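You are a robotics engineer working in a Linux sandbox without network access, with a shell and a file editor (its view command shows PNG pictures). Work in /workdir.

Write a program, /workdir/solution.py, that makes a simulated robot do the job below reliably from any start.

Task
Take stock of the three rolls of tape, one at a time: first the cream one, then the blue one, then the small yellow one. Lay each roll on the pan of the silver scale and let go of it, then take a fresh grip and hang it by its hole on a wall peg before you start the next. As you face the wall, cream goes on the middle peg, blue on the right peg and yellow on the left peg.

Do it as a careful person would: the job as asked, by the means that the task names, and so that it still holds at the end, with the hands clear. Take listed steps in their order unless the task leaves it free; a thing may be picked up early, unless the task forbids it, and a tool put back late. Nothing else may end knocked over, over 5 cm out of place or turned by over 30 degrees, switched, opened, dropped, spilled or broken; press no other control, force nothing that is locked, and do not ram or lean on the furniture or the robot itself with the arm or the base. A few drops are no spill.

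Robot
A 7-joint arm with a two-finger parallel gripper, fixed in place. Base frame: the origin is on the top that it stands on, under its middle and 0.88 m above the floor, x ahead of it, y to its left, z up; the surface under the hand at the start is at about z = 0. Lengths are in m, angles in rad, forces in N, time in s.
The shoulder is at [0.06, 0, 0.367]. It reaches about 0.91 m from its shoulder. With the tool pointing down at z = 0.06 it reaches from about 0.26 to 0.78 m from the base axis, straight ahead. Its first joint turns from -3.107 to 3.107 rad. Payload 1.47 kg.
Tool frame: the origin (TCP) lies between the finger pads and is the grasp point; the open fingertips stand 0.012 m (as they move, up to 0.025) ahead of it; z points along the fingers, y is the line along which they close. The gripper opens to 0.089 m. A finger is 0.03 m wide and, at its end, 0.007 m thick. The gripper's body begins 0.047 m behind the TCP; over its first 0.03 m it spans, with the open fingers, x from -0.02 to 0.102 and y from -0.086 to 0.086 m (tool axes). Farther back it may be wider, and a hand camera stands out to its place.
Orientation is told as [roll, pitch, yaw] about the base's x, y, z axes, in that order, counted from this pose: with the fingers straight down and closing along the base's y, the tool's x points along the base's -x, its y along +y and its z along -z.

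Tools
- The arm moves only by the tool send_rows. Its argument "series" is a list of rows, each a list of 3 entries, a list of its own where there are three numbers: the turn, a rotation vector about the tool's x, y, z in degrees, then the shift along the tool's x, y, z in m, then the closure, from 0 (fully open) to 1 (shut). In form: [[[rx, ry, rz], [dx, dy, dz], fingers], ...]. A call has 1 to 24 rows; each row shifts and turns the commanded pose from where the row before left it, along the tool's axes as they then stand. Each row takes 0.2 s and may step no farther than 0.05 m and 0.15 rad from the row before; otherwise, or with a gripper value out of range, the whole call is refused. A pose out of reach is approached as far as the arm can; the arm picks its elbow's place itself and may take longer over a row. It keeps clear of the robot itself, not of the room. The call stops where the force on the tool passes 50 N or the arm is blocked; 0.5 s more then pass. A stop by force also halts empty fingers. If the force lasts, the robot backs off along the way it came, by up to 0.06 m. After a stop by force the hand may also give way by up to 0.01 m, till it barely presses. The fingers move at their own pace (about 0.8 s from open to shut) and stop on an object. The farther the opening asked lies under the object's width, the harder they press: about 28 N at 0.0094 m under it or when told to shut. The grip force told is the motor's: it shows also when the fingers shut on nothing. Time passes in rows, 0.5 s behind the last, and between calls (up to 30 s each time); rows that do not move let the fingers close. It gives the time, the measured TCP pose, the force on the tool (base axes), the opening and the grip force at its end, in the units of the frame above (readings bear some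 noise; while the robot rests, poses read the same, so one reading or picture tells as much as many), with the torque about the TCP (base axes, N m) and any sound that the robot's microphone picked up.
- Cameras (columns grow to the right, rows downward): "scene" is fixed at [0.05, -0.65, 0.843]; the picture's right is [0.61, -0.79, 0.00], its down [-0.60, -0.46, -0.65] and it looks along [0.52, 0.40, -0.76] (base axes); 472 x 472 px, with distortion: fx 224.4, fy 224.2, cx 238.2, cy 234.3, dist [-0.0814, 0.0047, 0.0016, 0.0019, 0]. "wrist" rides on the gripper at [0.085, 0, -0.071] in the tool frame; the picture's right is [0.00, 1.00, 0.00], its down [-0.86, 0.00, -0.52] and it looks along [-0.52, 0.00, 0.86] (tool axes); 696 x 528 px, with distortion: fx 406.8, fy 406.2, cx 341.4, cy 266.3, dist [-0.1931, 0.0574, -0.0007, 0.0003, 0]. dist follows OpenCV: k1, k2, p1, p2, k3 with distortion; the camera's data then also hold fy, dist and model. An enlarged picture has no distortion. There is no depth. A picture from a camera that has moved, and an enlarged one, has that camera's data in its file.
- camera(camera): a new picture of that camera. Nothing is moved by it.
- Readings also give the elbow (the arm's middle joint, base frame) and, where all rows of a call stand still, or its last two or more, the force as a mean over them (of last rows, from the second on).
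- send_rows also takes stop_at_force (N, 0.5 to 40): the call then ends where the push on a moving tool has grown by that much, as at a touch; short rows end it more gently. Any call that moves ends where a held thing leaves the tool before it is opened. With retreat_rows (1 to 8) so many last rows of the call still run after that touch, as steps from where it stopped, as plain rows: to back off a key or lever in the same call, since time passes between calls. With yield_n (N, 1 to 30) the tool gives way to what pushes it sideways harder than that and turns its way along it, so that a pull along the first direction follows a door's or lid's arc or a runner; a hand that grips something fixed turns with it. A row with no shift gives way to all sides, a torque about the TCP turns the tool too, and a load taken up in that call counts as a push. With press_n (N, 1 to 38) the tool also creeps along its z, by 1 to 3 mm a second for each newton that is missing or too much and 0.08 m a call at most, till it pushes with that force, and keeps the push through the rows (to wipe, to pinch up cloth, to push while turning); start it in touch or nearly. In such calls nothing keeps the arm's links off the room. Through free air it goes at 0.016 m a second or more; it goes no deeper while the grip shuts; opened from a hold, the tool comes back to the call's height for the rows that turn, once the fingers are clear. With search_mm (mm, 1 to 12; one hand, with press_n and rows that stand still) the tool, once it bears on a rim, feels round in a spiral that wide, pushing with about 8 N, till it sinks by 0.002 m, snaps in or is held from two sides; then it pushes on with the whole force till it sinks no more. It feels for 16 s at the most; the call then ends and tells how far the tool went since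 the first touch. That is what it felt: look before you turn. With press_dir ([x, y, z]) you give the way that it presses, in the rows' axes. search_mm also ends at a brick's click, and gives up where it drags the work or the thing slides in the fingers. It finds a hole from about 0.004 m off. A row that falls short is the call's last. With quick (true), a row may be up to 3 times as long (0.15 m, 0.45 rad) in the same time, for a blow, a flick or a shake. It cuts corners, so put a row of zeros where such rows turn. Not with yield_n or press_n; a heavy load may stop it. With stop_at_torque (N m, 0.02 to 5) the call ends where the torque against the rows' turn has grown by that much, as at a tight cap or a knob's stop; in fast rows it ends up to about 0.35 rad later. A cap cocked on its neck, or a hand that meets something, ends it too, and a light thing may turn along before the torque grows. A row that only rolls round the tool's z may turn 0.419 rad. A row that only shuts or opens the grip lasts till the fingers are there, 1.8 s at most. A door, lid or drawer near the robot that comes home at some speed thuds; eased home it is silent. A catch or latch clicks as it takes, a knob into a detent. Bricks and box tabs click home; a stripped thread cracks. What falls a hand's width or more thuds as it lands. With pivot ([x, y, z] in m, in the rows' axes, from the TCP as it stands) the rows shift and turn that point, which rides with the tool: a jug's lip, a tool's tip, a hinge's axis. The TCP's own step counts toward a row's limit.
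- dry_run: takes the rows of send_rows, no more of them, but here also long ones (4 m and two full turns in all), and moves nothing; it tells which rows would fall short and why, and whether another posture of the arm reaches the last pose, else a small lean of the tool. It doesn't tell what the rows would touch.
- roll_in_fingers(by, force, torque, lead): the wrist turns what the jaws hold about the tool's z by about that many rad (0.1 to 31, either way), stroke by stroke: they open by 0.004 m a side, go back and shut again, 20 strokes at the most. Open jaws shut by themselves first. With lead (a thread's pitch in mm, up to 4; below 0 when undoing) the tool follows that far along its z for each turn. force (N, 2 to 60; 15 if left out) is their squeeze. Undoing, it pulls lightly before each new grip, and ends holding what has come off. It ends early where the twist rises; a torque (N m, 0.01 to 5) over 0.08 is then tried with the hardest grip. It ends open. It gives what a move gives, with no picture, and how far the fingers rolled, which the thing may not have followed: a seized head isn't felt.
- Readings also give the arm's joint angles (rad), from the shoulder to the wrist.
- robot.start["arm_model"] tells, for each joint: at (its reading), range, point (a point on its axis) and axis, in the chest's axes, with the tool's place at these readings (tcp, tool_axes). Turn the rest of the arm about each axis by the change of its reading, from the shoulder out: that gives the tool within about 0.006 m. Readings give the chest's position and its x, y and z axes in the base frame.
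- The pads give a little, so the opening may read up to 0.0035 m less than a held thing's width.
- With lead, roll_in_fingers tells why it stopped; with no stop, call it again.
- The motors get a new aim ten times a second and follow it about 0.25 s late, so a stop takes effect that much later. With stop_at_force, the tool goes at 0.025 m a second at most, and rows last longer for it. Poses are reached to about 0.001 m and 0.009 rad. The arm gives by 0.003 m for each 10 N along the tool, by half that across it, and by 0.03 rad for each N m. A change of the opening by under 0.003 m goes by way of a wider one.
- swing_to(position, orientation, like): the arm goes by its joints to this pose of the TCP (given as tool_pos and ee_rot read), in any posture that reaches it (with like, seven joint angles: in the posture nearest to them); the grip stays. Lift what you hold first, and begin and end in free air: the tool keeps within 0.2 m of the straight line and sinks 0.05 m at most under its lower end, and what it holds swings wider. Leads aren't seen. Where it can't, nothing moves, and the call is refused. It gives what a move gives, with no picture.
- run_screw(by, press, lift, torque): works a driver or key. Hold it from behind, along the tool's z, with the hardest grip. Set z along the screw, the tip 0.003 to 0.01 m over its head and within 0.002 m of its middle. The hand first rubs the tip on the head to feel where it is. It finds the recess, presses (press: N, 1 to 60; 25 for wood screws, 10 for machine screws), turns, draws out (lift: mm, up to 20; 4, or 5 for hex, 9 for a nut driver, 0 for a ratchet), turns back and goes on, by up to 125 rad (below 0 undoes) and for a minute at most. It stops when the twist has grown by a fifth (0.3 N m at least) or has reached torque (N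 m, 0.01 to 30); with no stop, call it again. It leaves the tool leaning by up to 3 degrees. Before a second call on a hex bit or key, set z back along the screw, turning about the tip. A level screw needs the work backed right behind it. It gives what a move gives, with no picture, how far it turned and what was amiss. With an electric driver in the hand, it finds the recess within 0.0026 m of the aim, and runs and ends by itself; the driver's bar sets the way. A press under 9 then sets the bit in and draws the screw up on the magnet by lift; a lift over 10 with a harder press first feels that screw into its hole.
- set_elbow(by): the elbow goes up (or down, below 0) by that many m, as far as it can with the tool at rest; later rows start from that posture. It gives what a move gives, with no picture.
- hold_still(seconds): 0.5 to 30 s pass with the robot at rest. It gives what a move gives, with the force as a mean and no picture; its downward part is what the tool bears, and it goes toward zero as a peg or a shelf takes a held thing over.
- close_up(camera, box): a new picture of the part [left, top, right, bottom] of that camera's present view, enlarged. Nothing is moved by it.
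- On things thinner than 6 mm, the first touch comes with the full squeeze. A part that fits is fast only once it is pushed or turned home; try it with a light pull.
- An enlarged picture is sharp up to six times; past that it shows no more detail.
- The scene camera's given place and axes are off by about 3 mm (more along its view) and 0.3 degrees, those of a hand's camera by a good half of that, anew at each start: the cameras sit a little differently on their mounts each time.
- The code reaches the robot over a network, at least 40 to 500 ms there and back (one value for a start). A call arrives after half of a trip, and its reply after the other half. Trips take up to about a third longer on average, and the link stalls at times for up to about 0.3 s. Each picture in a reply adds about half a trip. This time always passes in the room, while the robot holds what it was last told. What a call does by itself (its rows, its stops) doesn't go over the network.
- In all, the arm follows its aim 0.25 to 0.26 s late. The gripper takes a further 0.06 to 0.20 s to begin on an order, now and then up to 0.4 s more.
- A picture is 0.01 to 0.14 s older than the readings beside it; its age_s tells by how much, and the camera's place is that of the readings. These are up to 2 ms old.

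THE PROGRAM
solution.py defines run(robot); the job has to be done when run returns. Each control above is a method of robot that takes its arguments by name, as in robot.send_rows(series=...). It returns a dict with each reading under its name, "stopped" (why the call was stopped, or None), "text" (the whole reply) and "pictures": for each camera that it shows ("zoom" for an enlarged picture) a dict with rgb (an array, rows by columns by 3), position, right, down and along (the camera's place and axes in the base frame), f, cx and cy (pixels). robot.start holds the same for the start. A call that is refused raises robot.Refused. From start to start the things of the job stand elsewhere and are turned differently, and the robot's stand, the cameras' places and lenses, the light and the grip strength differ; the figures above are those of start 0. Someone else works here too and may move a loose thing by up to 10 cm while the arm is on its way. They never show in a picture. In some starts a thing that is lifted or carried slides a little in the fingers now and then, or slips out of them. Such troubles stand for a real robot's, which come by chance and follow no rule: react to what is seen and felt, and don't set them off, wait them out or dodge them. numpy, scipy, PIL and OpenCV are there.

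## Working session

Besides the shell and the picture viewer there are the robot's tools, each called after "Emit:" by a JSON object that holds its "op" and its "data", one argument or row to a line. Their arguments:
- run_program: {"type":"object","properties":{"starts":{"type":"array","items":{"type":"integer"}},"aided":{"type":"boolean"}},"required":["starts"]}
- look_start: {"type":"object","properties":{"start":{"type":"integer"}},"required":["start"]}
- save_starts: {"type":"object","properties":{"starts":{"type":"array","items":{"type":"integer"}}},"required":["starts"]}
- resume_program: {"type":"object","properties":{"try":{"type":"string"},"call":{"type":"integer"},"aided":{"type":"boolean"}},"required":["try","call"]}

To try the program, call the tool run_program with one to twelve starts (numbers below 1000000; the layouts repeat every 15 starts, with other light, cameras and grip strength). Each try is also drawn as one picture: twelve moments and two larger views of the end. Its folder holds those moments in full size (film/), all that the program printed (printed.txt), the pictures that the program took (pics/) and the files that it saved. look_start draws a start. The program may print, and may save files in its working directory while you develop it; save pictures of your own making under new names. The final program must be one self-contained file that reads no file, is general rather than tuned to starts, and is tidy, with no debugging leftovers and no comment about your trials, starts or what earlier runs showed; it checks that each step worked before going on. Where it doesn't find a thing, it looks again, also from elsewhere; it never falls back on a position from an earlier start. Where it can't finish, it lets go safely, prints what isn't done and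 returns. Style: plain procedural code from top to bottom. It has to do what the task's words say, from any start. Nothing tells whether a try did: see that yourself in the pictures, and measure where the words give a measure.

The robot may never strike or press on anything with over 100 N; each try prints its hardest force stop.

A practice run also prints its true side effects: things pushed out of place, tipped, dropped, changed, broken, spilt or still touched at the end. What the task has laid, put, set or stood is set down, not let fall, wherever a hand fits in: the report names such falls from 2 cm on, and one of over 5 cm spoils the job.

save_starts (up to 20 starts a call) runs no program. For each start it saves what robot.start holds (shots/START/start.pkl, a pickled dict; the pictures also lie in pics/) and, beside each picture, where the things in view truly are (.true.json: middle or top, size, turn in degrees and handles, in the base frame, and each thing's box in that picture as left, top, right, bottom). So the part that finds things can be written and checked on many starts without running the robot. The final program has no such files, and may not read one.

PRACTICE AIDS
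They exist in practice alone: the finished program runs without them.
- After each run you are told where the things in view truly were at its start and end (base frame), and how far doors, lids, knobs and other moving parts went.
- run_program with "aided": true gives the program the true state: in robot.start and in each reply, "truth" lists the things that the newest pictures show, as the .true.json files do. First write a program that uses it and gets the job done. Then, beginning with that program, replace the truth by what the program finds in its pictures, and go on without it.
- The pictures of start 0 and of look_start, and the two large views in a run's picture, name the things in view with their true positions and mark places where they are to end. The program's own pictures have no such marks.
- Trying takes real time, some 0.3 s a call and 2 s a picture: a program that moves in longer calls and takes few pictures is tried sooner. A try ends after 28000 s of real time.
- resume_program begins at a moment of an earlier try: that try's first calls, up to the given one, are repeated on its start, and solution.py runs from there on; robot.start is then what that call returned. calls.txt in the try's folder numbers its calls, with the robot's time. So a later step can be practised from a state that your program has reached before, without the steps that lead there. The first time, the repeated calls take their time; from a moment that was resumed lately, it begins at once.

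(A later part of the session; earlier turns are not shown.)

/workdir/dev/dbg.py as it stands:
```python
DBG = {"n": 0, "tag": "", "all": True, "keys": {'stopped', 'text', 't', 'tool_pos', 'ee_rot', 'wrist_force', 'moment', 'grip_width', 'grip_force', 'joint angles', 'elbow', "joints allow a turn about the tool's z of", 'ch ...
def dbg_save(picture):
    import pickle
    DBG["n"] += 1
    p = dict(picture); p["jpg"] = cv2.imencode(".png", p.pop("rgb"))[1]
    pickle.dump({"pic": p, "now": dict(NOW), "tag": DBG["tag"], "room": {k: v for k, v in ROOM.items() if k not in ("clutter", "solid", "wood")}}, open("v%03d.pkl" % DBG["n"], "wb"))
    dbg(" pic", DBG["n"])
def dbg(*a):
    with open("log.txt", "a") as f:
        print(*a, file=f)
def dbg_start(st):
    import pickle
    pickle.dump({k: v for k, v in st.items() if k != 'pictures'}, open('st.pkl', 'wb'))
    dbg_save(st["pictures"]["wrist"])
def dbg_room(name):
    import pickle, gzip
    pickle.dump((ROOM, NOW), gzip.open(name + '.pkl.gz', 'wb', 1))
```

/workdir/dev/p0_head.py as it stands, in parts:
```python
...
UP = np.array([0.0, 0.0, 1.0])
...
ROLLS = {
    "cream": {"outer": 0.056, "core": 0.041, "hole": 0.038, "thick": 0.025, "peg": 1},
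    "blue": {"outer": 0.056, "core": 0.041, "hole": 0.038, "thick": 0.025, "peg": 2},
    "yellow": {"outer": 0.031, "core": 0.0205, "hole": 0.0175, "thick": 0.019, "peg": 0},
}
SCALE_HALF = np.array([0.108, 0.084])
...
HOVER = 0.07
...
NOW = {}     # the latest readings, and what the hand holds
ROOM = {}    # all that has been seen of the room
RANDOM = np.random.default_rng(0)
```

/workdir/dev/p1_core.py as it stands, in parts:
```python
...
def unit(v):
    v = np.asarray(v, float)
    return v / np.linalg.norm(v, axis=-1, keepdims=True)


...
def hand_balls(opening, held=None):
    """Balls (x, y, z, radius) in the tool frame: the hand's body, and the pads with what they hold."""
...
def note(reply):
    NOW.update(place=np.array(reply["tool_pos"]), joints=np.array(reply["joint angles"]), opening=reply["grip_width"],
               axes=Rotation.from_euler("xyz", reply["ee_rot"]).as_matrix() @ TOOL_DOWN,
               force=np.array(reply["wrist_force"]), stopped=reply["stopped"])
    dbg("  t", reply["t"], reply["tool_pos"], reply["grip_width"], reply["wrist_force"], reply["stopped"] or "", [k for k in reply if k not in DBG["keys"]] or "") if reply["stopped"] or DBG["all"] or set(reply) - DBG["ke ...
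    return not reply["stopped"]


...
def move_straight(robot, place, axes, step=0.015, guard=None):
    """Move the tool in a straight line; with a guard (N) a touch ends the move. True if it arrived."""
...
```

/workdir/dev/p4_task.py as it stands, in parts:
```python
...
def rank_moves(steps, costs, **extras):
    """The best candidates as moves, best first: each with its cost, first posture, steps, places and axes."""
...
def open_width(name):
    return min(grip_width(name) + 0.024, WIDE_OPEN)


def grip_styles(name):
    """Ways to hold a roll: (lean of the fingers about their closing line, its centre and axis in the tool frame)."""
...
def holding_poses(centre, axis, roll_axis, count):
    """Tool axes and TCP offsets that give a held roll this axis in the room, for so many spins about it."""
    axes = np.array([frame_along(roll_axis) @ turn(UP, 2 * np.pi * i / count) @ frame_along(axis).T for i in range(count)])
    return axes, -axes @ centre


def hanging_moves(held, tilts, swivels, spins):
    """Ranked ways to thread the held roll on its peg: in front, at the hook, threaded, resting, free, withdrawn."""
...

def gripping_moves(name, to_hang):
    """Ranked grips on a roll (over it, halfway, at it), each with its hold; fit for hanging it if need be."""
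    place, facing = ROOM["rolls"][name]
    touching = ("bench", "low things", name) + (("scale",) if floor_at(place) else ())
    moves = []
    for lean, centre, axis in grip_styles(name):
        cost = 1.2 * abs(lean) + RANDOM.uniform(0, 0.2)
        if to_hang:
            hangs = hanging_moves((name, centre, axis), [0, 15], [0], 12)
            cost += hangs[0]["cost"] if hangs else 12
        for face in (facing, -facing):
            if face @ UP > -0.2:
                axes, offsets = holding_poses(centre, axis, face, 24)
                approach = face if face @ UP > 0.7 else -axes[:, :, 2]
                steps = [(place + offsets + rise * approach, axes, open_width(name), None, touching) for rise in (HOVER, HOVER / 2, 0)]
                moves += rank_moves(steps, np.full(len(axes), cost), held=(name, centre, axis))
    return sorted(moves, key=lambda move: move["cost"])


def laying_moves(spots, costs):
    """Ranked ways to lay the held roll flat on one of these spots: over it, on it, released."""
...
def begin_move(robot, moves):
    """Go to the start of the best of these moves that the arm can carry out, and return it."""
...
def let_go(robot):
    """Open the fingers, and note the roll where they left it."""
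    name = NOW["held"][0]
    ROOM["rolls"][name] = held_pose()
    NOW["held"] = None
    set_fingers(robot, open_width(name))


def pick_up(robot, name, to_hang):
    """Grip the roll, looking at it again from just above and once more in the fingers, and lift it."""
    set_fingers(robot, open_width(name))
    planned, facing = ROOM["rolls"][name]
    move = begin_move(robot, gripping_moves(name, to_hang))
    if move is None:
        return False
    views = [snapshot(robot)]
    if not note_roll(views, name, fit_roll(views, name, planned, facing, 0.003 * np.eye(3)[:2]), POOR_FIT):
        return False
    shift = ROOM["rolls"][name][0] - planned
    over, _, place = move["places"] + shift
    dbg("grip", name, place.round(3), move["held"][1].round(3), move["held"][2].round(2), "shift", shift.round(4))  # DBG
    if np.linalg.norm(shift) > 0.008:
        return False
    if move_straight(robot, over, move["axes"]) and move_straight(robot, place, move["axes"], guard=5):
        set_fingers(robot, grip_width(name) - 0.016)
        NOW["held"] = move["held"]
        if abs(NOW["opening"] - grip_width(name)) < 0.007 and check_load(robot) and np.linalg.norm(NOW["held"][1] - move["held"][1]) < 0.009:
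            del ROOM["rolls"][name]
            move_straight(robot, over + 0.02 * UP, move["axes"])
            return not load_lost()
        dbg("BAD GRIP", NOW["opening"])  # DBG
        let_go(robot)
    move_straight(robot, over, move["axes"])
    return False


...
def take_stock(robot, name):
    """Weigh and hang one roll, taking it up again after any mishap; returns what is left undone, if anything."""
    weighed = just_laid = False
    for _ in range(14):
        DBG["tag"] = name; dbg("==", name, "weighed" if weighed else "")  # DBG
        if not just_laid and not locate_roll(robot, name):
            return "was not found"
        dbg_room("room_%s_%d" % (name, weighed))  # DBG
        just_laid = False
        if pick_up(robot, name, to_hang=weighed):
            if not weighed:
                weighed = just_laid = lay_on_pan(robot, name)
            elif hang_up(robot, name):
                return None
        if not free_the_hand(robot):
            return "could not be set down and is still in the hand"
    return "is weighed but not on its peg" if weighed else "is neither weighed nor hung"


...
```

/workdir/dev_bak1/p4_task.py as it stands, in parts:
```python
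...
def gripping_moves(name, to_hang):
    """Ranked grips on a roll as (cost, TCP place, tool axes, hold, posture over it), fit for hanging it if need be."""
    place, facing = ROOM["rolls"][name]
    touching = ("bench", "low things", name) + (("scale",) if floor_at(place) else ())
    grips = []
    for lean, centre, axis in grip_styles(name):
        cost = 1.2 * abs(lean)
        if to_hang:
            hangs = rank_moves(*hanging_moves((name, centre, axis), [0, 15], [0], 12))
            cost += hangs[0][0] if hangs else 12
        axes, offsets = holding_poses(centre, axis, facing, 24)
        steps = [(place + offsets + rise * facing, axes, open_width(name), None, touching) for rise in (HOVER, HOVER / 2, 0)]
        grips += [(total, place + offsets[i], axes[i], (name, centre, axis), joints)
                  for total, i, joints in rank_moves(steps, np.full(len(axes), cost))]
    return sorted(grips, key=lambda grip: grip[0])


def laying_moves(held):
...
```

View /tmp/a.png

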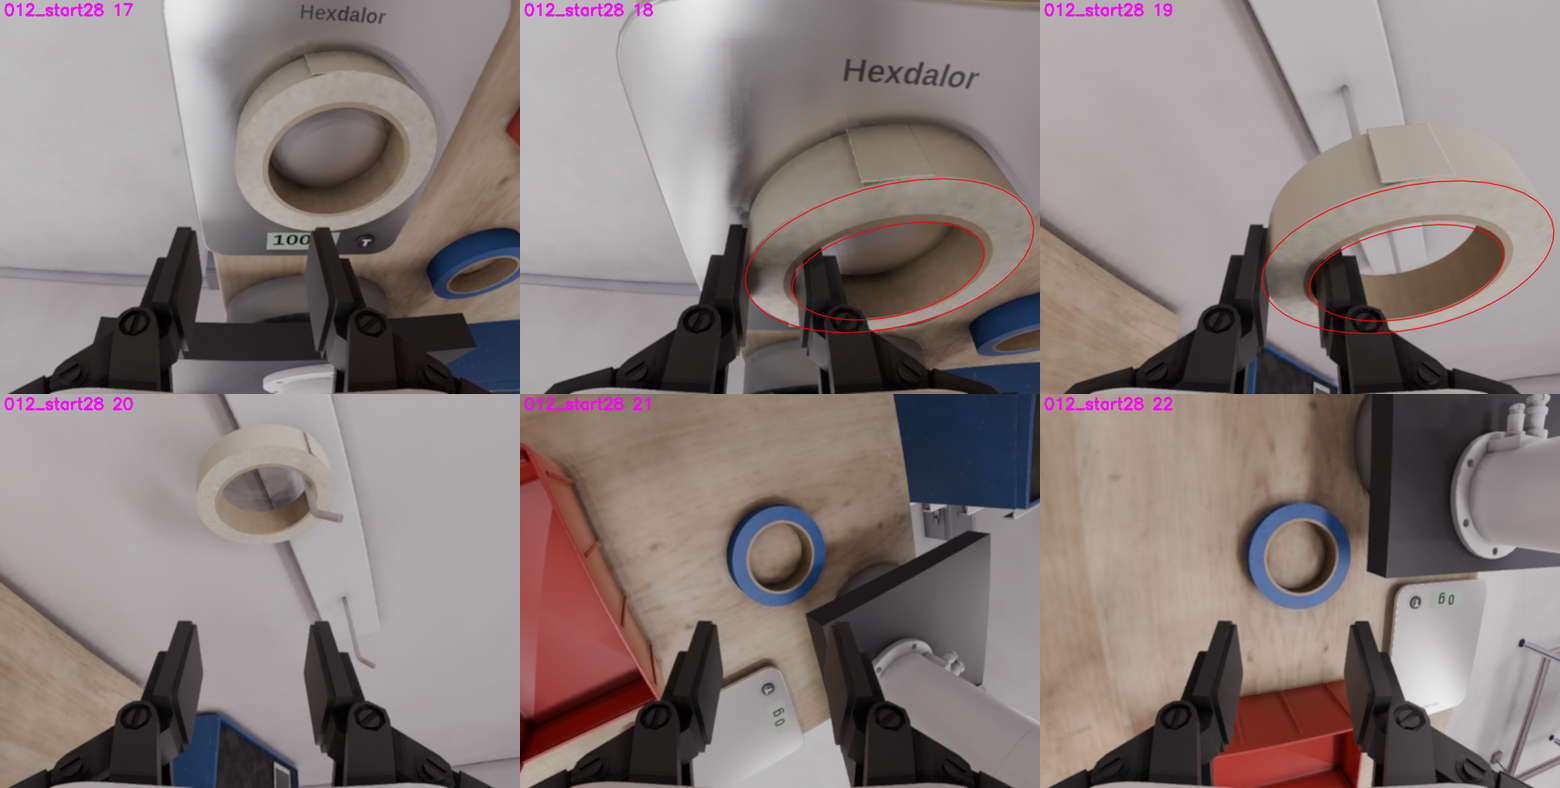

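```bash
cd /workdir/dev; cat > inj.py <<'E'


# ---- practice only: leave each roll in an awkward place once, then let the normal program recover
_pick_up, _done = pick_up, set()
def _truth(robot):
    r = robot.camera(camera="scene")
    dbg("TRUTH", [(t["name"], t.get("centre"), {k: v for k, v in t.items() if k in ("tilt", "tilted", "size")}) for t in (r.get("truth") or {}).get("things", []) if "tape" in t["name"]] if isinstance(r.get("truth"), dict) else [(t["name"], t.get("centre")) for t in r.get("truth", []) if "tape" in t["name"]])
def pick_up(robot, name, to_hang):
    ok = _pick_up(robot, name, to_hang)
    if not ok or (name, to_hang) in _done:
        return ok
    _done.add((name, to_hang))
    if MODE == "edge" and not to_hang:
        middle, axes = ROOM["scale"]
        side = -np.sign(axes[:, 1] @ ROOM["out"])
        for k in (0.15, 0.3):
            spots = np.array([middle + s * axes[:, 1] * (SCALE_HALF[1] + k * ROLLS[name]["outer"]) - 0.02 * axes[:, 0] for s in (-side, side)] + [middle - axes[:, 0] * (SCALE_HALF[0] + k * ROLLS[name]["outer"])]) + 0.02 * UP
            spots = np.array([p for p in spots if p @ ROOM["out"] - ROOM["wall"] < 0.53])
            move = begin_move(robot, laying_moves(spots, RANDOM.random(len(spots))))
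            if move:
                move_straight(robot, move["places"][1], move["axes"], guard=4)
                let_go(robot); dbg("INJECT edge", name, ROOM["rolls"][name][0])
                move_straight(robot, move["places"][0], move["axes"]); _truth(robot)
                return False
        return ok
    if MODE == "edge" and to_hang:
        begin_move(robot, hanging_moves(NOW["held"], [0, 12, 24], [-12, 0, 12], 16)); dbg("INJECT aside")
        return False
    if MODE == "peg" and to_hang:
        move = begin_move(robot, hanging_moves(NOW["held"], [0, 12, 24], [-12, 0, 12], 16))
        if move:
            front, hook = move["places"][:2]
            move_straight(robot, hook + unit(front - hook) * (ROLLS[name]["thick"] / 2 + 0.005), move["axes"], guard=5)
            let_go(robot); note(robot.hold_still(seconds=2)); dbg("INJECT peg", name, ROOM["rolls"][name][0]); _truth(robot)
            move_straight(robot, front + unit(front - hook) * 0.04, move["axes"], guard=5)
            return False
    return ok
E
cat > build_inj.sh <<'E'
cd /workdir/dev; (cat p0_head.py dbg.py p1_core.py p2_pic.py p3_see.py p4_task.py inj.py; echo "MODE='$1'") > ../solution.py; python3 -m py_compile ../solution.py
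E
mkdir -p ../dev_bak2; cp p*.py ../dev_bak2/; sh build_inj.sh edge
```

```text
(no output)
```

Emit:
{"op": "run_program", "data": {
  "starts": [31,32,33,34],
  "aided": true
}}

```text
start 31: the program ran to its end; ended at 757 s after 509 calls; force stops 0; side effects: none; picture: runs/013_start31/film.png
truly, at the start (base frame, m): masking tape middle [0.216, 0.076, 0.013], turned 136.0 degrees; parts scale pan top [0.453, 0.16, 0.018], turned 90.0 degrees; middle wall peg top [0.45, 0.53, 0.443], turned 0.0 degrees; masking tape middle [0.697, 0.171, 0.013], turned 162.0 degrees; right wall peg top [0.65, 0.53, 0.443], turned 0.0 degrees; insulating tape middle [0.189, 0.206, 0.01], turned -98.0 degrees; left wall peg top [0.25, 0.53, 0.443], turned 0.0 degrees
truly, at the end (base frame, m): masking tape middle [0.45, 0.537, 0.405], turned 1.0 degrees; parts scale pan top [0.453, 0.16, 0.018], turned 90.0 degrees; middle wall peg top [0.45, 0.53, 0.443], turned 0.0 degrees; masking tape middle [0.65, 0.532, 0.405], turned 167.0 degrees; right wall peg top [0.65, 0.53, 0.443], turned 0.0 degrees; insulating tape middle [0.249, 0.515, 0.426], turned 180.0 degrees; left wall peg top [0.25, 0.53, 0.443], turned 0.0 degrees; red reject bin middle [0.371, 0.415, 0.05], turned 0.0 degrees
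truly, parts that move: right side bench drawer slides from 0 (shut) to 465 (open) mm: 0 at the start, 0 to 0 on the way, 0 at the end; parts scale tare button slides from 0 (shut) to 2 (open) mm: -0 at the start, -0 to -0 on the way, -0 at the end; spray bottle trigger turns from 0 (shut) to 20 (open) degrees: -0 at the start, -0 to -0 on the way, -0 at the end

start 32: the program ran to its end; ended at 674 s after 395 calls; force stops 0; side effects: none; picture: runs/013_start32/film.png
truly, at the start (base frame, m): masking tape middle [0.448, -0.23, 0.013], turned 171.0 degrees; parts scale pan top [0.248, -0.213, 0.018], turned -90.0 degrees; middle wall peg top [0.2, -0.53, 0.443], turned 180.0 degrees; masking tape middle [0.104, -0.443, 0.013], turned 36.0 degrees; right wall peg top [0.0, -0.53, 0.443], turned 180.0 degrees; insulating tape middle [0.6, -0.217, 0.01], turned 53.0 degrees; left wall peg top [0.4, -0.53, 0.443], turned 180.0 degrees
truly, at the end (base frame, m): masking tape middle [0.2, -0.529, 0.405], turned -69.0 degrees; parts scale pan top [0.248, -0.213, 0.018], turned -90.0 degrees; middle wall peg top [0.2, -0.53, 0.443], turned 180.0 degrees; masking tape middle [-0.001, -0.527, 0.405], turned 170.0 degrees; right wall peg top [0.0, -0.53, 0.443], turned 180.0 degrees; insulating tape middle [0.399, -0.516, 0.426], turned 0.0 degrees; left wall peg top [0.4, -0.53, 0.443], turned 180.0 degrees
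truly, parts that move: right side bench drawer slides from 0 (shut) to 465 (open) mm: 0 at the start, 0 to 0 on the way, 0 at the end; parts scale tare button slides from 0 (shut) to 2 (open) mm: -0 at the start, -0 to -0 on the way, -0 at the end

start 33: the program ran to its end; ended at 627 s after 382 calls; force stops 0; side effects: none; picture: runs/013_start33/film.png
truly, at the start (base frame, m): masking tape middle [0.516, -0.081, 0.013], turned -155.0 degrees; parts scale pan top [0.298, -0.086, 0.018], turned -90.0 degrees; middle wall peg top [0.25, -0.53, 0.443], turned 180.0 degrees; masking tape middle [0.057, -0.26, 0.013], turned -95.0 degrees; right wall peg top [0.05, -0.53, 0.443], turned 180.0 degrees; insulating tape middle [0.57, 0.049, 0.01], turned 170.0 degrees; left wall peg top [0.45, -0.53, 0.443], turned 180.0 degrees
truly, at the end (base frame, m): masking tape middle [0.25, -0.514, 0.406], turned 179.0 degrees; parts scale pan top [0.298, -0.086, 0.018], turned -90.0 degrees; middle wall peg top [0.25, -0.53, 0.443], turned 180.0 degrees; masking tape middle [0.05, -0.53, 0.405], turned -3.0 degrees; right wall peg top [0.05, -0.53, 0.443], turned 180.0 degrees; insulating tape middle [0.45, -0.514, 0.427], turned 1.0 degrees; left wall peg top [0.45, -0.53, 0.443], turned 180.0 degrees
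truly, parts that move: right side bench drawer slides from 0 (shut) to 465 (open) mm: 0 at the start, 0 to 0 on the way, 0 at the end; parts scale tare button slides from 0 (shut) to 2 (open) mm: -0 at the start, -0 to -0 on the way, -0 at the end

start 34: the program ran to its end; ended at 569 s after 391 calls; force stops 0; side effects: none; picture: runs/013_start34/film.png
truly, at the start (base frame, m): masking tape middle [0.415, 0.132, 0.013], turned -45.0 degrees; parts scale pan top [0.272, 0.046, 0.018], turned -45.0 degrees; middle wall peg top [0.552, -0.198, 0.443], turned -135.0 degrees; masking tape middle [0.144, -0.205, 0.013], turned 3.0 degrees; right wall peg top [0.41, -0.339, 0.443], turned -135.0 degrees; insulating tape middle [0.345, 0.31, 0.01], turned 140.0 degrees; left wall peg top [0.693, -0.057, 0.443], turned -135.0 degrees
truly, at the end (base frame, m): masking tape middle [0.542, -0.188, 0.406], turned -142.0 degrees; parts scale pan top [0.272, 0.046, 0.018], turned -45.0 degrees; middle wall peg top [0.552, -0.198, 0.443], turned -135.0 degrees; masking tape middle [0.411, -0.34, 0.404], turned -134.0 degrees; right wall peg top [0.41, -0.339, 0.443], turned -135.0 degrees; insulating tape middle [0.68, -0.044, 0.427], turned 46.0 degrees; left wall peg top [0.693, -0.057, 0.443], turned -135.0 degrees
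truly, parts that move: parts scale tare button slides from 0 (shut) to 2 (open) mm: -0 at the start, -0 to -0 on the way, -0 at the end
```

```bash
cd /workdir/runs; for d in 013_*; do echo "### $d $(cat $d/printed.txt)"; grep -E "^(==|INJECT|TRUTH|PUT|BAD|SLIPPED|HANG|search|no way|no move|no room|dry|flat|lowered)|stopped in.*force" $d/log.txt | grep -v "^  t .*as much as was asked" | cut -c1-120 | grep -vE "^(TRUTH)" | head -60; done | cut -c1-95 | head -150
```

```text
### 013_start31 
== cream 
flat 0.61 leaning 0.63 [-0.0009 -0.0004 -0.0027] [0.02 0.   1.  ]
INJECT edge cream [0.35412316 0.1600528  0.05014244]
== cream 
flat 0.46 leaning 0.57 [ 0.0013 -0.0003  0.0134] [-0.25  0.02  0.97]
== cream 
flat 0.47 leaning 0.59 [0.0018 0.0001 0.0125] [-0.25  0.02  0.97]
== cream 
flat 0.47 leaning 0.60 [ 0.0017 -0.0003  0.0125] [-0.25  0.02  0.97]
== cream 
flat 0.46 leaning 0.59 [0.0014 0.0001 0.0133] [-0.26  0.01  0.97]
== cream 
flat 0.47 leaning 0.59 [ 0.0016 -0.      0.0124] [-0.25  0.02  0.97]
== cream 
flat 0.47 leaning 0.59 [ 0.0017 -0.0001  0.0123] [-0.25  0.02  0.97]
== cream 
flat 0.47 leaning 0.59 [ 0.0019 -0.0003  0.0123] [-0.24  0.01  0.97]
== cream 
flat 0.43 leaning 0.57 [ 0.0005 -0.0007  0.0161] [-0.28  0.01  0.96]
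lowered [-0.2 -0.7  0. ] [ 1.2  0.5 -0.5] stopped in row 11: the force on the tool
== cream weighed
INJECT aside
PUT ASIDE [0.565 0.341 0.029]
lowered [0.2 0.7 0.5] [0.5 0.5 0.5] stopped in row 10: the force on the tool
== cream weighed
flat 0.64 leaning 0.64 [ 0.0001 -0.0001 -0.0006] [-0.01  0.02  1.  ]
lowered [ 0.1  2.  -0.6] [-0.1  0.2  1.2] stopped in row 13: the force on the tool
== blue 
flat 0.78 leaning 0.78 [ 0.      0.     -0.0008] [-0.01  0.01  1.  ]
INJECT edge blue [0.4515218  0.06746924 0.05092072]
== blue 
flat 0.56 leaning 0.72 [-0.0008  0.0024  0.0137] [ 0.01 -0.28  0.96]
lowered [-1.4  0.3 -0.6] [ 0.5 -0.1  0.4] stopped in row 11: the force on the tool
== blue weighed
INJECT aside
PUT ASIDE [0.587 0.336 0.031]
lowered [ 0.4 -1.8  5.5] [0.6 0.1 0.2] stopped in row 3: the force on the tool 
== blue weighed
flat 0.80 leaning 0.80 [-0.0001 -0.0006  0.0005] [-0.    0.03  1.  ]
BAD GRIP 0.0047
== blue weighed
flat 0.80 leaning 0.81 [-0.0001  0.0004 -0.0013] [ 0.02 -0.02  1.  ]
lowered [ 1.6 -0.1  1.2] [0.6 0.  0.6] stopped in row 11: the force on the tool
== yellow 
flat 0.73 leaning 0.74 [ 0.      0.0009 -0.0001] [ 0.   -0.05  1.  ]
INJECT edge yellow [0.36041409 0.15825289 0.04873104]
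== yellow 
flat 0.66 leaning 0.71 [0.0001 0.0001 0.0092] [-0.25 -0.    0.97]
lowered [-0.2 -1.1  3. ] [ 0.3 -0.2 -0.3] stopped in row 8: the force on the tool 
== yellow weighed
INJECT aside
PUT ASIDE [0.563 0.355 0.027]
lowered [0.3 1.1 2.3] [0.1 0.5 0.1] stopped in row 10: the force on the tool
== yellow weighed
flat 0.72 leaning 0.72 [-0.      0.0002  0.0004] [-0.01 -0.03  1.  ]
lowered [ 0.1 -0.7  4.1] [-0.4  0.1  0.2] stopped in row 7: the force on the tool 
### 013_start32 
== cream 
flat 0.69 leaning 0.69 [ 0.     -0.     -0.0003] [ 0.   -0.02  1.  ]
INJECT edge cream [ 0.34679804 -0.21255748  0.04926512]
== cream 
flat 0.44 leaning 0.61 [-0.001   0.0009  0.0145] [ 0.29 -0.01  0.96]
lowered [-0.4 -0.4  0.7] [-0.2 -0.3 -1. ] stopped in row 10: the force on the tool
== cream weighed
INJECT aside
PUT ASIDE [ 0.424 -0.065  0.032]
lowered [ 1.  -0.5  0.8] [-1.3 -0.3 -0.8] stopped in row 9: the force on the tool 
== cream weighed
flat 0.68 leaning 0.68 [-0.0001  0.     -0.0007] [ 0.01 -0.01  1.  ]
lowered [ 0.1 -0.   1. ] [-0.8  0.  -0.2] stopped in row 12: the force on the tool
== blue 
flat 0.83 leaning 0.83 [-0.0002  0.0003  0.0011] [-0.01 -0.02  1.  ]
SLIPPED blue [ 0.104 -0.443  0.094]
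== blue 
flat 0.83 leaning 0.83 [-0.      0.      0.0006] [-0.02 -0.01  1.  ]
INJECT edge blue [ 0.34591816 -0.21316572  0.05121169]
== blue 
flat 0.56 leaning 0.70 [-0.0013 -0.0005  0.0129] [ 0.19 -0.03  0.98]
lowered [-0.3 -0.3  0.9] [ 0.7 -0.9  0.6] stopped in row 11: the force on the tool
== blue weighed
INJECT aside
PUT ASIDE [ 0.481 -0.138  0.033]
lowered [-0.5  0.3 13.3] [-0.6 -0.4 -0.2] stopped in row 5: the force on the tool 
PUT ASIDE [ 0.469 -0.228  0.039]
lowered [ 0.9 -0.1  0.8] [ 0.1  0.1 -0.2] stopped in row 11: the force on the tool
== blue weighed
flat 0.81 leaning 0.80 [-0.     -0.001  -0.0012] [-0.    0.07  1.  ]
lowered [-0.8  1.   1.8] [0.3 0.2 0.5] stopped in row 11: the force on the tool
== yellow 
flat 0.77 leaning 0.77 [ 0.0001 -0.0002 -0.0003] [-0.01  0.02  1.  ]
INJECT edge yellow [ 0.25137804 -0.29936105  0.04822595]
== yellow 
flat 0.62 leaning 0.71 [0.0009 0.0023 0.0091] [-0.01 -0.27  0.96]
lowered [ 0.1 -0.5  0. ] [ 0.  -0.3  1.2] stopped in row 11: the force on the tool
== yellow weighed
INJECT aside
PUT ASIDE [ 0.446 -0.146  0.029]
lowered [ 0.4 -0.1 -0.4] [-0.5  0.1 -0.7] stopped in row 13: the force on the tool
== yellow weighed
flat 0.77 leaning 0.77 [-0. -0.  0.] [ 0.   -0.01  1.  ]
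lowered [0.2 0.5 2.9] [ 0.4 -0.8  0.5] stopped in row 8: the force on the tool 
### 013_start33 
== cream 
flat 0.66 leaning 0.65 [ 0.     -0.0001 -0.0013] [ 0.   -0.02  1.  ]
INJECT edge cream [ 0.39611409 -0.08825688  0.05104979]
== cream 
flat 0.43 leaning 0.60 [-0.0009  0.      0.0146] [ 0.31 -0.02  0.95]
lowered [-0.3 -0.4 -0.2] [ 0.1 -0.4 -1.3] stopped in row 11: the force on the tool
== cream weighed
INJECT aside
PUT ASIDE [ 0.453 -0.056  0.033]
lowered [ 0.1 -0.9  1.5] [ 0.1 -0.4 -0.5] stopped in row 9: the force on the tool 
== cream weighed
flat 0.66 leaning 0.66 [-0.      0.     -0.0016] [ 0.01 -0.01  1.  ]
lowered [0.6 0.6 2.7] [0.3 0.8 0.5] stopped in row 8: the force on the tool 
== blue 
flat 0.79 leaning 0.82 [0.0001 0.001  0.0003] [-0.01 -0.04  1.  ]
INJECT edge blue [ 0.39402885 -0.08006163  0.05022272]
== blue 
flat 0.57 leaning 0.66 [-0.0005 -0.0002  0.0095] [ 0.14 -0.02  0.99]
lowered [ 0.1 -0.   3.8] [ 0.   0.4 -0.4] stopped in row 6: the force on the tool 
== blue weighed
INJECT aside
PUT ASIDE [ 0.198 -0.314  0.032]
lowered [0.5 0.1 0.3] [ 0.1 -0.2  0.4] stopped in row 11: the force on the tool
== blue weighed
flat 0.79 leaning 0.82 [0.0002 0.0009 0.0002] [-0.   -0.02  1.  ]
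lowered [ 0.4 -0.8  1.4] [0.6 1.1 0.7] stopped in row 11: the force on the tool
== yellow 
flat 0.71 leaning 0.72 [ 0.      0.     -0.0013] [0. 0. 1.]
INJECT edge yellow [ 0.39209245 -0.08043768  0.04826774]
== yellow 
flat 0.64 leaning 0.72 [-0.      0.0002  0.0075] [0.23 0.03 0.97]
lowered [-0.3  0.4  2.1] [-0.2 -0.3  1.8] stopped in row 8: the force on the tool 
== yellow weighed
INJECT aside
PUT ASIDE [ 0.498 -0.061  0.028]
lowered [ 0.4  0.1 -0.5] [ 0.2  0.2 -0.3] stopped in row 10: the force on the tool
== yellow weighed
flat 0.69 leaning 0.69 [ 0.0001 -0.0003 -0.0015] [-0.02  0.05  1.  ]
lowered [0.3 0.4 3.7] [ 0.  -0.1  1.1] stopped in row 7: the force on the tool 
### 013_start34 
== cream 
flat 0.67 leaning 0.67 [-0.0001 -0.0001 -0.    ] [-0.    0.02  1.  ]
INJECT edge cream [0.34185842 0.11794432 0.0497703 ]
== cream 
flat 0.45 leaning 0.54 [-0.0007  0.0001  0.007 ] [0.1  0.08 0.99]
BAD GRIP 0.0212
== cream 
```

```bash
cd /workdir/runs; grep -A75 -m1 "INJECT edge cream" 013_start31/log.txt | grep -vE "^  t .*\]  +(\['mean force'\])?$" | cut -c1-150 | head -48; echo ....; grep -A70 -m1 "INJECT edge cream" 013_start34/log.txt | grep -vE "^  t .*\]  +(\['mean force'\])?$" | cut -c1-150 | head -30; echo ....; grep -B8 -A3 "lowered \[-0.5  0.3 13.3" 013_start32/log.txt | cut -c1-150; grep -B8 "BAD GRIP 0.0047" 013_start31/log.txt | cut -c1-150
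```

```text
INJECT edge cream [0.35412316 0.1600528  0.05014244]
TRUTH [('masking tape', [0.347, 0.161, 0.027]), ('masking tape', [0.697, 0.171, 0.013]), ('insulating tape', [0.189, 0.206, 0.01])]
== cream 
 pic 15
 pic 16
scale there? 1.75 1.77
flat 0.46 leaning 0.57 [ 0.0013 -0.0003  0.0134] [-0.25  0.02  0.97]
roll cream (array([0.3462, 0.1624, 0.0259]), array([-0.25,  0.02,  0.97]), 0.57)
roll blue (array([0.696 , 0.1733, 0.0125]), array([0., 0., 1.]), 0.72)
roll yellow (array([0.1886, 0.2076, 0.0095]), array([0., 0., 1.]), 0.79)
move 0 of 96 cost 1.40 [0.73, 0.2, 0.4, 2.79, 1.79, -0.32, -2.27] room 0.033
 pic 17
roll cream (array([0.3476, 0.1626, 0.0259]), array([-0.25,  0.02,  0.97]), 0.6)
grip cream [0.299 0.163 0.03 ] [0.    0.045 0.016] [ 0.  0. -1.] shift [0.0014 0.0002 0.    ]
  t 94.0 [0.298, 0.1621, 0.0302] 0.0456 [-1.0, -0.2, 1.5] stopped in row 5: the force on the tool changed by as much as was asked; the commanded pose 
== cream 
 pic 18
 pic 19
scale there? 1.63 1.73
flat 0.47 leaning 0.59 [0.0018 0.0001 0.0125] [-0.25  0.02  0.97]
roll cream (array([0.3465, 0.1629, 0.025 ]), array([-0.25,  0.02,  0.97]), 0.59)
roll yellow (array([0.1894, 0.208 , 0.0095]), array([0., 0., 1.]), 0.8)
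move 0 of 96 cost 1.32 [0.63, 0.21, 0.49, 2.78, 1.78, -0.34, 0.87] room 0.032
 pic 20
roll cream (array([0.3492, 0.161 , 0.025 ]), array([-0.25,  0.02,  0.97]), 0.47)
grip cream [0.301 0.161 0.03 ] [ 0.    -0.045  0.016] [ 0.  0. -1.] shift [ 0.0027 -0.0019  0.    ]
  t 118.6 [0.3019, 0.162, 0.0299] 0.0456 [0.4, 0.5, 1.0] stopped in row 5: the force on the tool changed by as much as was asked; the commanded pose n
== cream 
 pic 21
 pic 22
scale there? 1.59 1.74
flat 0.47 leaning 0.60 [ 0.0017 -0.0003  0.0125] [-0.25  0.02  0.97]
roll cream (array([0.3464, 0.1628, 0.025 ]), array([-0.25,  0.02,  0.97]), 0.6)
roll yellow (array([0.1892, 0.2077, 0.0095]), array([0., 0., 1.]), 0.8)
move 0 of 96 cost 1.43 [0.45, 0.19, 0.64, 2.84, 1.68, -0.34, -2.47] room 0.033
 pic 23
roll cream (array([0.3482, 0.1621, 0.025 ]), array([-0.25,  0.02,  0.97]), 0.52)
grip cream [0.302 0.15  0.03 ] [0.    0.045 0.016] [ 0.  0. -1.] shift [ 0.0018 -0.0006  0.    ]
  t 142.7 [0.3011, 0.1502, 0.0306] 0.0449 [0.0, 0.3, 0.9] stopped in row 5: the force on the tool changed by as much as was asked; the commanded pose 
== cream 
....
INJECT edge cream [0.34185842 0.11794432 0.0497703 ]
TRUTH [('masking tape', [0.347, 0.121, 0.027]), ('masking tape', [0.144, -0.205, 0.013]), ('insulating tape', [0.345, 0.31, 0.01])]
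== cream 
 pic 15
 pic 16
scale there? 1.86 1.88
flat 0.45 leaning 0.54 [-0.0007  0.0001  0.007 ] [0.1  0.08 0.99]
roll cream (array([0.3463, 0.1225, 0.0195]), array([0.1 , 0.08, 0.99]), 0.54)
roll yellow (array([0.3435, 0.3102, 0.0095]), array([0., 0., 1.]), 0.75)
move 0 of 96 cost 0.51 [0.66, 0.23, -0.18, 2.52, 0.04, 0.52, -1.91] room 0.036
 pic 17
roll cream (array([0.3473, 0.1216, 0.0195]), array([0.1 , 0.08, 0.99]), 0.41)
grip cream [0.381 0.155 0.03 ] [ 0.    -0.045  0.016] [ 0.  0. -1.] shift [ 0.001  -0.0009  0.    ]
 pic 18
load cream 0.40 6 shift [-2.7  0.  13.2] axis [-0.19  -0.03  -0.981] [ 0.  0. -1.] 0.0212
BAD GRIP 0.0212
== cream 
 pic 19
 pic 20
scale there? 1.73 1.85
flat 0.46 leaning 0.62 [-0.0018 -0.0003  0.0138] [0.19 0.18 0.96]
roll cream (array([0.3467, 0.1235, 0.0263]), array([0.19, 0.18, 0.96]), 0.62)
roll blue (array([ 0.143 , -0.2065,  0.0125]), array([0., 0., 1.]), 0.83)
roll yellow (array([0.3431, 0.3102, 0.0095]), array([0., 0., 1.]), 0.77)
move 0 of 96 cost 0.52 [0.58, 0.31, -0.05, 2.37, -0.07, 0.72, -2.01] room 0.032
 pic 21
roll cream (array([0.3468, 0.1223, 0.0263]), array([0.19, 0.18, 0.96]), 0.67)
grip cream [0.372 0.163 0.031] [ 0.    -0.045  0.016] [ 0.  0. -1.] shift [ 0.0001 -0.0011  0.    ]
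 pic 22
load cream 0.65 1 shift [ 0.9 -0.9  0.2] axis [ 0.008  0.005 -1.   ] [ 0.  0. -1.] 0.0205
....
  t 377.4 [0.446, -0.2425, 0.1911] 0.0192 [-0.6, 0.9, -1.4]  
  t 379.7 [0.4817, -0.1381, 0.1026] 0.0192 [0.4, 0.1, -0.9]  
move 0 of 8 cost 0.02 [-0.81, 0.41, 0.33, 2.32, 0.78, 0.56, 0.89] room 0.035
PUT ASIDE [ 0.481 -0.138  0.033]
 pic 48
load blue 0.78 1 shift [-1.9  2.1  5.1] axis [-0.266 -0.019 -0.964] [-0.493 -0.003 -0.87 ] 0.0192
  t 381.9 [0.4806, -0.1424, 0.1061] 0.0192 [-0.1, 0.3, -1.4]  
  t 385.4 [0.4807, -0.142, 0.0495] 0.0192 [-0.6, -0.4, -0.2] stopped in row 5: the force on the tool changed by as much as was asked; the commanded po
lowered [-0.5  0.3 13.3] [-0.6 -0.4 -0.2] stopped in row 5: the force on the tool 
  t 387.5 [0.4816, -0.1428, 0.1262] 0.0192 [-0.1, 0.5, -1.7]  
  t 389.3 [0.4682, -0.2283, 0.1081] 0.0192 [-0.6, -0.4, -0.5]  
move 0 of 8 cost -0.62 [-0.66, 0.38, 0.1, 2.3, 0.53, 0.45, 1.3] room 0.034
  t 506.5 [0.6168, 0.3688, 0.1026] 0.0453 [-1.0, 0.9, -0.2]  
move 0 of 88 cost 2.25 [0.25, 0.88, 0.3, 1.57, 0.48, 0.56, 1.6] room 0.041
 pic 70
roll blue (array([0.5713, 0.3736, 0.0125]), array([0., 0., 1.]), 0.8)
grip blue [0.617 0.365 0.033] [0.003 0.045 0.022] [-0.5   0.   -0.87] shift [-0.0002 -0.0034  0.    ]
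  t 508.0 [0.6157, 0.3649, 0.104] 0.0453 [-0.5, -0.5, -0.3]  
  t 512.5 [0.6174, 0.3645, 0.0328] 0.0453 [-0.8, 0.2, 0.5]  
  t 514.0 [0.6174, 0.3645, 0.0327] 0.0047 [0.4, 0.6, 0.8]  ['mean force']
BAD GRIP 0.0047
```

```bash
cd /workdir/dev; cat > ed.py <<'E'
def sub(f,*pairs):
    s=open(f).read()
    for a,b in pairs:
        assert s.count(a)==1,(f,a,s.count(a))
        s=s.replace(a,b)
    open(f,'w').write(s)
E
python3 - <<'E'
from ed import sub
sub('p4_task.py',
('''def gripping_moves(name, to_hang):
    """Ranked grips on a roll (over it, halfway, at it), each with its hold; fit for hanging it if need be."""
''','''def gripping_moves(name, to_hang, variety):
    """Ranked grips on a roll (over it, halfway, at it), fit for hanging it if need be; variety shuffles the ranks."""
'''),
('''    moves = []
    for lean, centre, axis in grip_styles(name):
        cost = 1.2 * abs(lean) + RANDOM.uniform(0, 0.2)
''','''    pads, moves = hand_balls(open_width(name))[1], []
    for lean, centre, axis in grip_styles(name):
        cost = 1.2 * abs(lean)
'''),
('''        for face in (facing, -facing):
            if face @ UP > -0.2:
                axes, offsets = holding_poses(centre, axis, face, 24)
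                approach = face if face @ UP > 0.7 else -axes[:, :, 2]
                steps = [(place + offsets + rise * approach, axes, open_width(name), None, touching) for rise in (HOVER, HOVER / 2, 0)]
                moves += rank_moves(steps, np.full(len(axes), cost), held=(name, centre, axis))
''','''        axes, offsets = holding_poses(centre, axis, facing, 24)
        lowest = (place + offsets) @ UP + (axes[:, 2] @ pads[:, :3].T - pads[:, 3]).min(1)
        costs = cost + 600 * np.maximum(0.002 - lowest, 0) + RANDOM.uniform(0, variety, len(axes))
        steps = [(place + offsets + rise * facing, axes, open_width(name), None, touching)
                 for rise in (HOVER, HOVER / 2, 0)]
        moves += rank_moves(steps, costs, held=(name, centre, axis))
'''),
("def pick_up(robot, name, to_hang):","def pick_up(robot, name, to_hang, variety):"),
("gripping_moves(name, to_hang))","gripping_moves(name, to_hang, variety))"),
("    for _ in range(14):\n        DBG","    for attempt in range(14):\n        DBG"),
("pick_up(robot, name, to_hang=weighed):","pick_up(robot, name, to_hang=weighed, variety=0.4 * (attempt - weighed)):"),
)
sub('inj.py',("def pick_up(robot, name, to_hang):\n    ok = _pick_up(robot, name, to_hang)","def pick_up(robot, name, to_hang, variety):\n    ok = _pick_up(robot, name, to_hang, variety)"))
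E
cat >> inj.py <<'E'
_take_stock = take_stock
def take_stock(robot, name):
    trouble = _take_stock(robot, name)
    if trouble:
        print("practice:", name, trouble)
        ROOM["rolls"].pop(name, None)
E
sh build_inj.sh peg
```

```text
(no output)
```

Emit:
{"op": "run_program", "data": {
  "starts": [35,36,37,38],
  "aided": true
}}

```text
start 35: the program ran to its end; ended at 624 s after 366 calls; force stops 0; side effects: masking tape was dropped, not set down; tape roll was dropped, not set down; masking tape was dropped, not set down; picture: runs/014_start35/film.png
truly, at the start (base frame, m): masking tape middle [0.379, 0.2, 0.013], turned 90.0 degrees; parts scale pan top [0.541, 0.16, 0.018], turned 90.0 degrees; middle wall peg top [0.45, 0.53, 0.443], turned 0.0 degrees; masking tape middle [0.686, 0.36, 0.013], turned 161.0 degrees; right wall peg top [0.65, 0.53, 0.443], turned 0.0 degrees; insulating tape middle [0.231, 0.248, 0.01], turned 86.0 degrees; left wall peg top [0.25, 0.53, 0.443], turned 0.0 degrees
truly, at the end (base frame, m): masking tape middle [0.442, 0.481, 0.017], turned -2.0 degrees; parts scale pan top [0.541, 0.16, 0.018], turned 90.0 degrees; middle wall peg top [0.45, 0.53, 0.443], turned 0.0 degrees; masking tape middle [0.65, 0.519, 0.405], turned 169.0 degrees; right wall peg top [0.65, 0.53, 0.443], turned 0.0 degrees; insulating tape middle [0.245, 0.492, 0.035], turned 8.0 degrees; left wall peg top [0.25, 0.53, 0.443], turned 0.0 degrees; red reject bin middle [0.459, 0.423, 0.05], turned 2.0 degrees
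truly, parts that move: spray bottle trigger turns from 0 (shut) to 20 (open) degrees: -0 at the start, -0 to -0 on the way, -0 at the end; right side bench drawer slides from 0 (shut) to 465 (open) mm: 0 at the start, 0 to 0 on the way, 0 at the end; parts scale tare button slides from 0 (shut) to 2 (open) mm: -0 at the start, -0 to -0 on the way, -0 at the end
practice: cream is weighed but not on its peg
practice: yellow is weighed but not on its peg
Not done: the yellow roll is not seen on its peg.
Not done: the cream roll is not seen on its peg.

start 36: the program ran to its end; ended at 577 s after 393 calls; force stops 0; side effects: none; picture: runs/014_start36/film.png
truly, at the start (base frame, m): masking tape middle [0.391, -0.2, 0.013], turned -90.0 degrees; parts scale pan top [0.229, -0.16, 0.018], turned -90.0 degrees; middle wall peg top [0.25, -0.53, 0.443], turned 180.0 degrees; masking tape middle [0.028, -0.363, 0.013], turned -75.0 degrees; right wall peg top [0.05, -0.53, 0.443], turned 180.0 degrees; insulating tape middle [0.618, -0.217, 0.01], turned -79.0 degrees; left wall peg top [0.45, -0.53, 0.443], turned 180.0 degrees
truly, at the end (base frame, m): masking tape middle [0.25, -0.527, 0.405], turned -1.0 degrees; parts scale pan top [0.229, -0.16, 0.018], turned -90.0 degrees; middle wall peg top [0.25, -0.53, 0.443], turned 180.0 degrees; masking tape middle [0.333, -0.467, 0.017], turned -119.0 degrees; right wall peg top [0.05, -0.53, 0.443], turned 180.0 degrees; insulating tape middle [0.527, -0.454, 0.014], turned -10.0 degrees; left wall peg top [0.45, -0.53, 0.443], turned 180.0 degrees
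truly, parts that move: right side bench drawer slides from 0 (shut) to 465 (open) mm: 0 at the start, 0 to 0 on the way, 0 at the end; parts scale tare button slides from 0 (shut) to 2 (open) mm: -0 at the start, -0 to -0 on the way, -0 at the end; spray bottle trigger turns from 0 (shut) to 20 (open) degrees: -0 at the start, -0 to -0 on the way, -0 at the end
practice: cream was not found
practice: blue is neither weighed nor hung
practice: yellow is weighed but not on its peg
Not done: the yellow roll is not seen on its peg.
Not done: the blue roll is not seen on its peg.

start 37: the program ran to its end; ended at 432 s after 291 calls; force stops 0; side effects: none; picture: runs/014_start37/film.png
truly, at the start (base frame, m): masking tape middle [0.46, -0.143, 0.013], turned -90.0 degrees; parts scale pan top [0.298, -0.103, 0.018], turned -90.0 degrees; middle wall peg top [0.25, -0.53, 0.443], turned 180.0 degrees; masking tape middle [0.042, -0.328, 0.013], turned 2.0 degrees; right wall peg top [0.05, -0.53, 0.443], turned 180.0 degrees; insulating tape middle [0.507, -0.018, 0.01], turned -152.0 degrees; left wall peg top [0.45, -0.53, 0.443], turned 180.0 degrees
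truly, at the end (base frame, m): masking tape middle [0.25, -0.562, 0.404], turned 175.0 degrees; parts scale pan top [0.298, -0.103, 0.018], turned -90.0 degrees; middle wall peg top [0.25, -0.53, 0.443], turned 180.0 degrees; masking tape middle [0.25, -0.532, 0.405], turned -7.0 degrees; right wall peg top [0.05, -0.53, 0.443], turned 180.0 degrees; insulating tape middle [0.45, -0.527, 0.426], turned -16.0 degrees; left wall peg top [0.45, -0.53, 0.443], turned 180.0 degrees
truly, parts that move: right side bench drawer slides from 0 (shut) to 465 (open) mm: 0 at the start, 0 to 0 on the way, 0 at the end; parts scale tare button slides from 0 (shut) to 2 (open) mm: -0 at the start, -0 to -0 on the way, -0 at the end
practice: blue was not found
practice: yellow was not found
Not done: the blue roll is not seen on its peg.

start 38: the program ran to its end; ended at 466 s after 343 calls; force stops 0; side effects: none; picture: runs/014_start38/film.png
truly, at the start (base frame, m): masking tape middle [0.531, 0.065, 0.013], turned 2.0 degrees; parts scale pan top [0.298, -0.016, 0.018], turned -90.0 degrees; masking tape middle [0.221, -0.272, 0.013], turned 176.0 degrees; right wall peg top [0.05, -0.48, 0.443], turned 180.0 degrees; insulating tape middle [0.657, 0.018, 0.01], turned 98.0 degrees; left wall peg top [0.45, -0.48, 0.443], turned 180.0 degrees
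truly, at the end (base frame, m): masking tape middle [0.25, -0.462, 0.406], turned -147.0 degrees; parts scale pan top [0.298, -0.016, 0.018], turned -90.0 degrees; middle wall peg top [0.25, -0.48, 0.443], turned 180.0 degrees; masking tape middle [0.05, -0.477, 0.406], turned -145.0 degrees; right wall peg top [0.05, -0.48, 0.443], turned 180.0 degrees; insulating tape middle [0.357, -0.279, 0.014], turned 46.0 degrees; left wall peg top [0.45, -0.48, 0.443], turned 180.0 degrees
truly, parts that move: right side bench drawer slides from 0 (shut) to 465 (open) mm: 0 at the start, 0 to 0 on the way, 0 at the end; parts scale tare button slides from 0 (shut) to 2 (open) mm: -0 at the start, -0 to -0 on the way, -0 at the end; top tool cabinet drawer slides from 0 (shut) to 375 (open) mm: 0 at the start, 0 to 0 on the way, 0 at the end
practice: cream was not found
practice: blue was not found
practice: yellow is weighed but not on its peg
Not done: the yellow roll is not seen on its peg.
```

```bash
cd /workdir/runs; for d in 014_start37 014_start36; do echo "### $d"; grep -E "^(==|INJECT|TRUTH|PUT|BAD|SLIPPED|HANG|search|no move|flat|roll|load| pic)" $d/log.txt | sed -n '/INJECT/,$p' | tr -d '\n' | sed 's/ pic /\n pic /g; s/array//g; s/np.float64//g' | cut -c1-230 | head -16; done; grep -h -A1 INJECT 014_*/log.txt | grep -v '^--' | cut -c1-190
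```

```text
### 014_start37
INJECT peg cream [ 0.25235192 -0.46690183  0.44662712]TRUTH [('masking tape', [0.25, -0.526, 0.406]), ('masking tape', [0.042, -0.328, 0.013]), ('insulating tape', [0.507, -0.018, 0.01])]== cream weighed
 pic 21
 pic 22flat 0.11 leaning 0.12 [-0.0019  0.0035 -0.0038] [ 0.02 -0.17  0.99]roll cream (([ 0.1926, -0.6227,  0.0125]), ([0., 0., 1.]), 0.11)
 pic 23
 pic 24search cream (([ 0.50126844, -0.02976413,  0.0125    ]), ([0., 0., 1.]), (0.28098304877371666))
 pic 25
 pic 26flat 0.11 leaning 0.13 [-0.0035 -0.0001  0.0005] [ 0.16 -0.06  0.99]roll cream (([ 0.3668, -0.0747,  0.0305]), ([0., 0., 1.]), 0.11)
 pic 27
 pic 28search cream (([ 0.04720642, -0.33440705,  0.0125    ]), ([0., 0., 1.]), (0.4834091691943248))
 pic 29
 pic 30flat 0.51 leaning 0.48 [-0.0038 -0.0104 -0.0016] [-0.09  0.13  0.99]roll cream (([ 0.0406, -0.3259,  0.0125]), ([0., 0., 1.]), 0.51)roll blue (([ 0.0409, -0.3279,  0.0125]), ([0., 0., 1.]), 0.81)
 pic 31roll cream (([ 0.0416, -0.3283,  0.0125]), ([0., 0., 1.]), 0.34)
 pic 32load cream 0.63 1 shift [ 0.9 -1.3 -2.9] axis [-0.482 -0.014 -0.876] [-0.5    0.    -0.866] 0.0216
 pic 33load cream 0.52 1 shift [0.6 1.6 0.5] axis [-0.42  -0.04  -0.907] [-0.482 -0.014 -0.876] 0.0214
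 pic 34roll cream (([ 0.2502, -0.5272,  0.4036]), ([0.16, 0.98, 0.12]), 0.43)== blue 
 pic 35
### 014_start36
INJECT peg cream [ 0.25253905 -0.46636905  0.44637023]TRUTH [('masking tape', [0.25, -0.527, 0.405]), ('masking tape', [0.028, -0.363, 0.013]), ('insulating tape', [0.618, -0.217, 0.01])]== cream weighed
 pic 19
 pic 20roll cream None
 pic 21
 pic 22search cream (([ 0.28441716, -0.20919807,  0.0305    ]), ([0., 0., 1.]), (0.13822720682024803))
 pic 23
 pic 24search cream (([ 0.04343492, -0.35542301,  0.0125    ]), ([0., 0., 1.]), (0.4174191311566914))
 pic 25
 pic 26flat 0.39 leaning 0.41 [-0.001  -0.0005  0.0039] [0.09 0.07 0.99]roll cream (([ 0.0444, -0.3557,  0.0125]), ([0., 0., 1.]), 0.39)
 pic 27
 pic 28search cream (([ 0.83326218, -0.43160525,  0.0125    ]), ([0., 0., 1.]), (0.2810957282153561))
 pic 29
 pic 30flat 0.20 leaning 0.21 [ 0.0008  0.0014 -0.0057] [ 0.01 -0.12  0.99]roll cream (([ 0.7939, -0.4445,  0.0125]), ([0., 0., 1.]), 0.2)
 pic 31
 pic 32search cream (([ 0.02514549, -0.35896931,  0.0125    ]), ([0., 0., 1.]), (0.5884708475535995))
 pic 33
INJECT peg cream [0.44606211 0.46751259 0.44744837]
TRUTH [('masking tape', [0.459, 0.456, 0.425]), ('masking tape', [0.686, 0.36, 0.013]), ('insulating tape', [0.231, 0.248, 0.01])]
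INJECT peg blue [0.65236161 0.47027934 0.44741563]
TRUTH [('masking tape', [0.443, 0.473, 0.017]), ('masking tape', [0.656, 0.469, 0.423]), ('insulating tape', [0.231, 0.248, 0.01])]
INJECT peg yellow [0.2484593  0.46904109 0.4459362 ]
TRUTH [('masking tape', [0.442, 0.481, 0.017]), ('masking tape', [0.65, 0.519, 0.405]), ('insulating tape', [0.245, 0.492, 0.035])]
INJECT peg cream [ 0.25253905 -0.46636905  0.44637023]
TRUTH [('masking tape', [0.25, -0.527, 0.405]), ('masking tape', [0.028, -0.363, 0.013]), ('insulating tape', [0.618, -0.217, 0.01])]
INJECT peg yellow [ 0.4507624  -0.46859831  0.44548494]
TRUTH [('masking tape', [0.25, -0.527, 0.405]), ('masking tape', [0.333, -0.467, 0.017]), ('insulating tape', [0.527, -0.454, 0.014])]
INJECT peg cream [ 0.25235192 -0.46690183  0.44662712]
TRUTH [('masking tape', [0.25, -0.526, 0.406]), ('masking tape', [0.042, -0.328, 0.013]), ('insulating tape', [0.507, -0.018, 0.01])]
INJECT peg yellow [ 0.44800832 -0.47017929  0.45150341]
TRUTH [('masking tape', [0.25, -0.532, 0.405]), ('insulating tape', [0.45, -0.527, 0.426])]
INJECT peg cream [ 0.2529141  -0.41664689  0.44677276]
TRUTH [('masking tape', [0.244, -0.462, 0.406]), ('masking tape', [0.221, -0.272, 0.013]), ('insulating tape', [0.657, 0.018, 0.01])]
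INJECT peg blue [ 0.05077869 -0.41571402  0.44803278]
TRUTH [('masking tape', [0.25, -0.462, 0.406]), ('masking tape', [0.05, -0.477, 0.406]), ('insulating tape', [0.657, 0.018, 0.01])]
```

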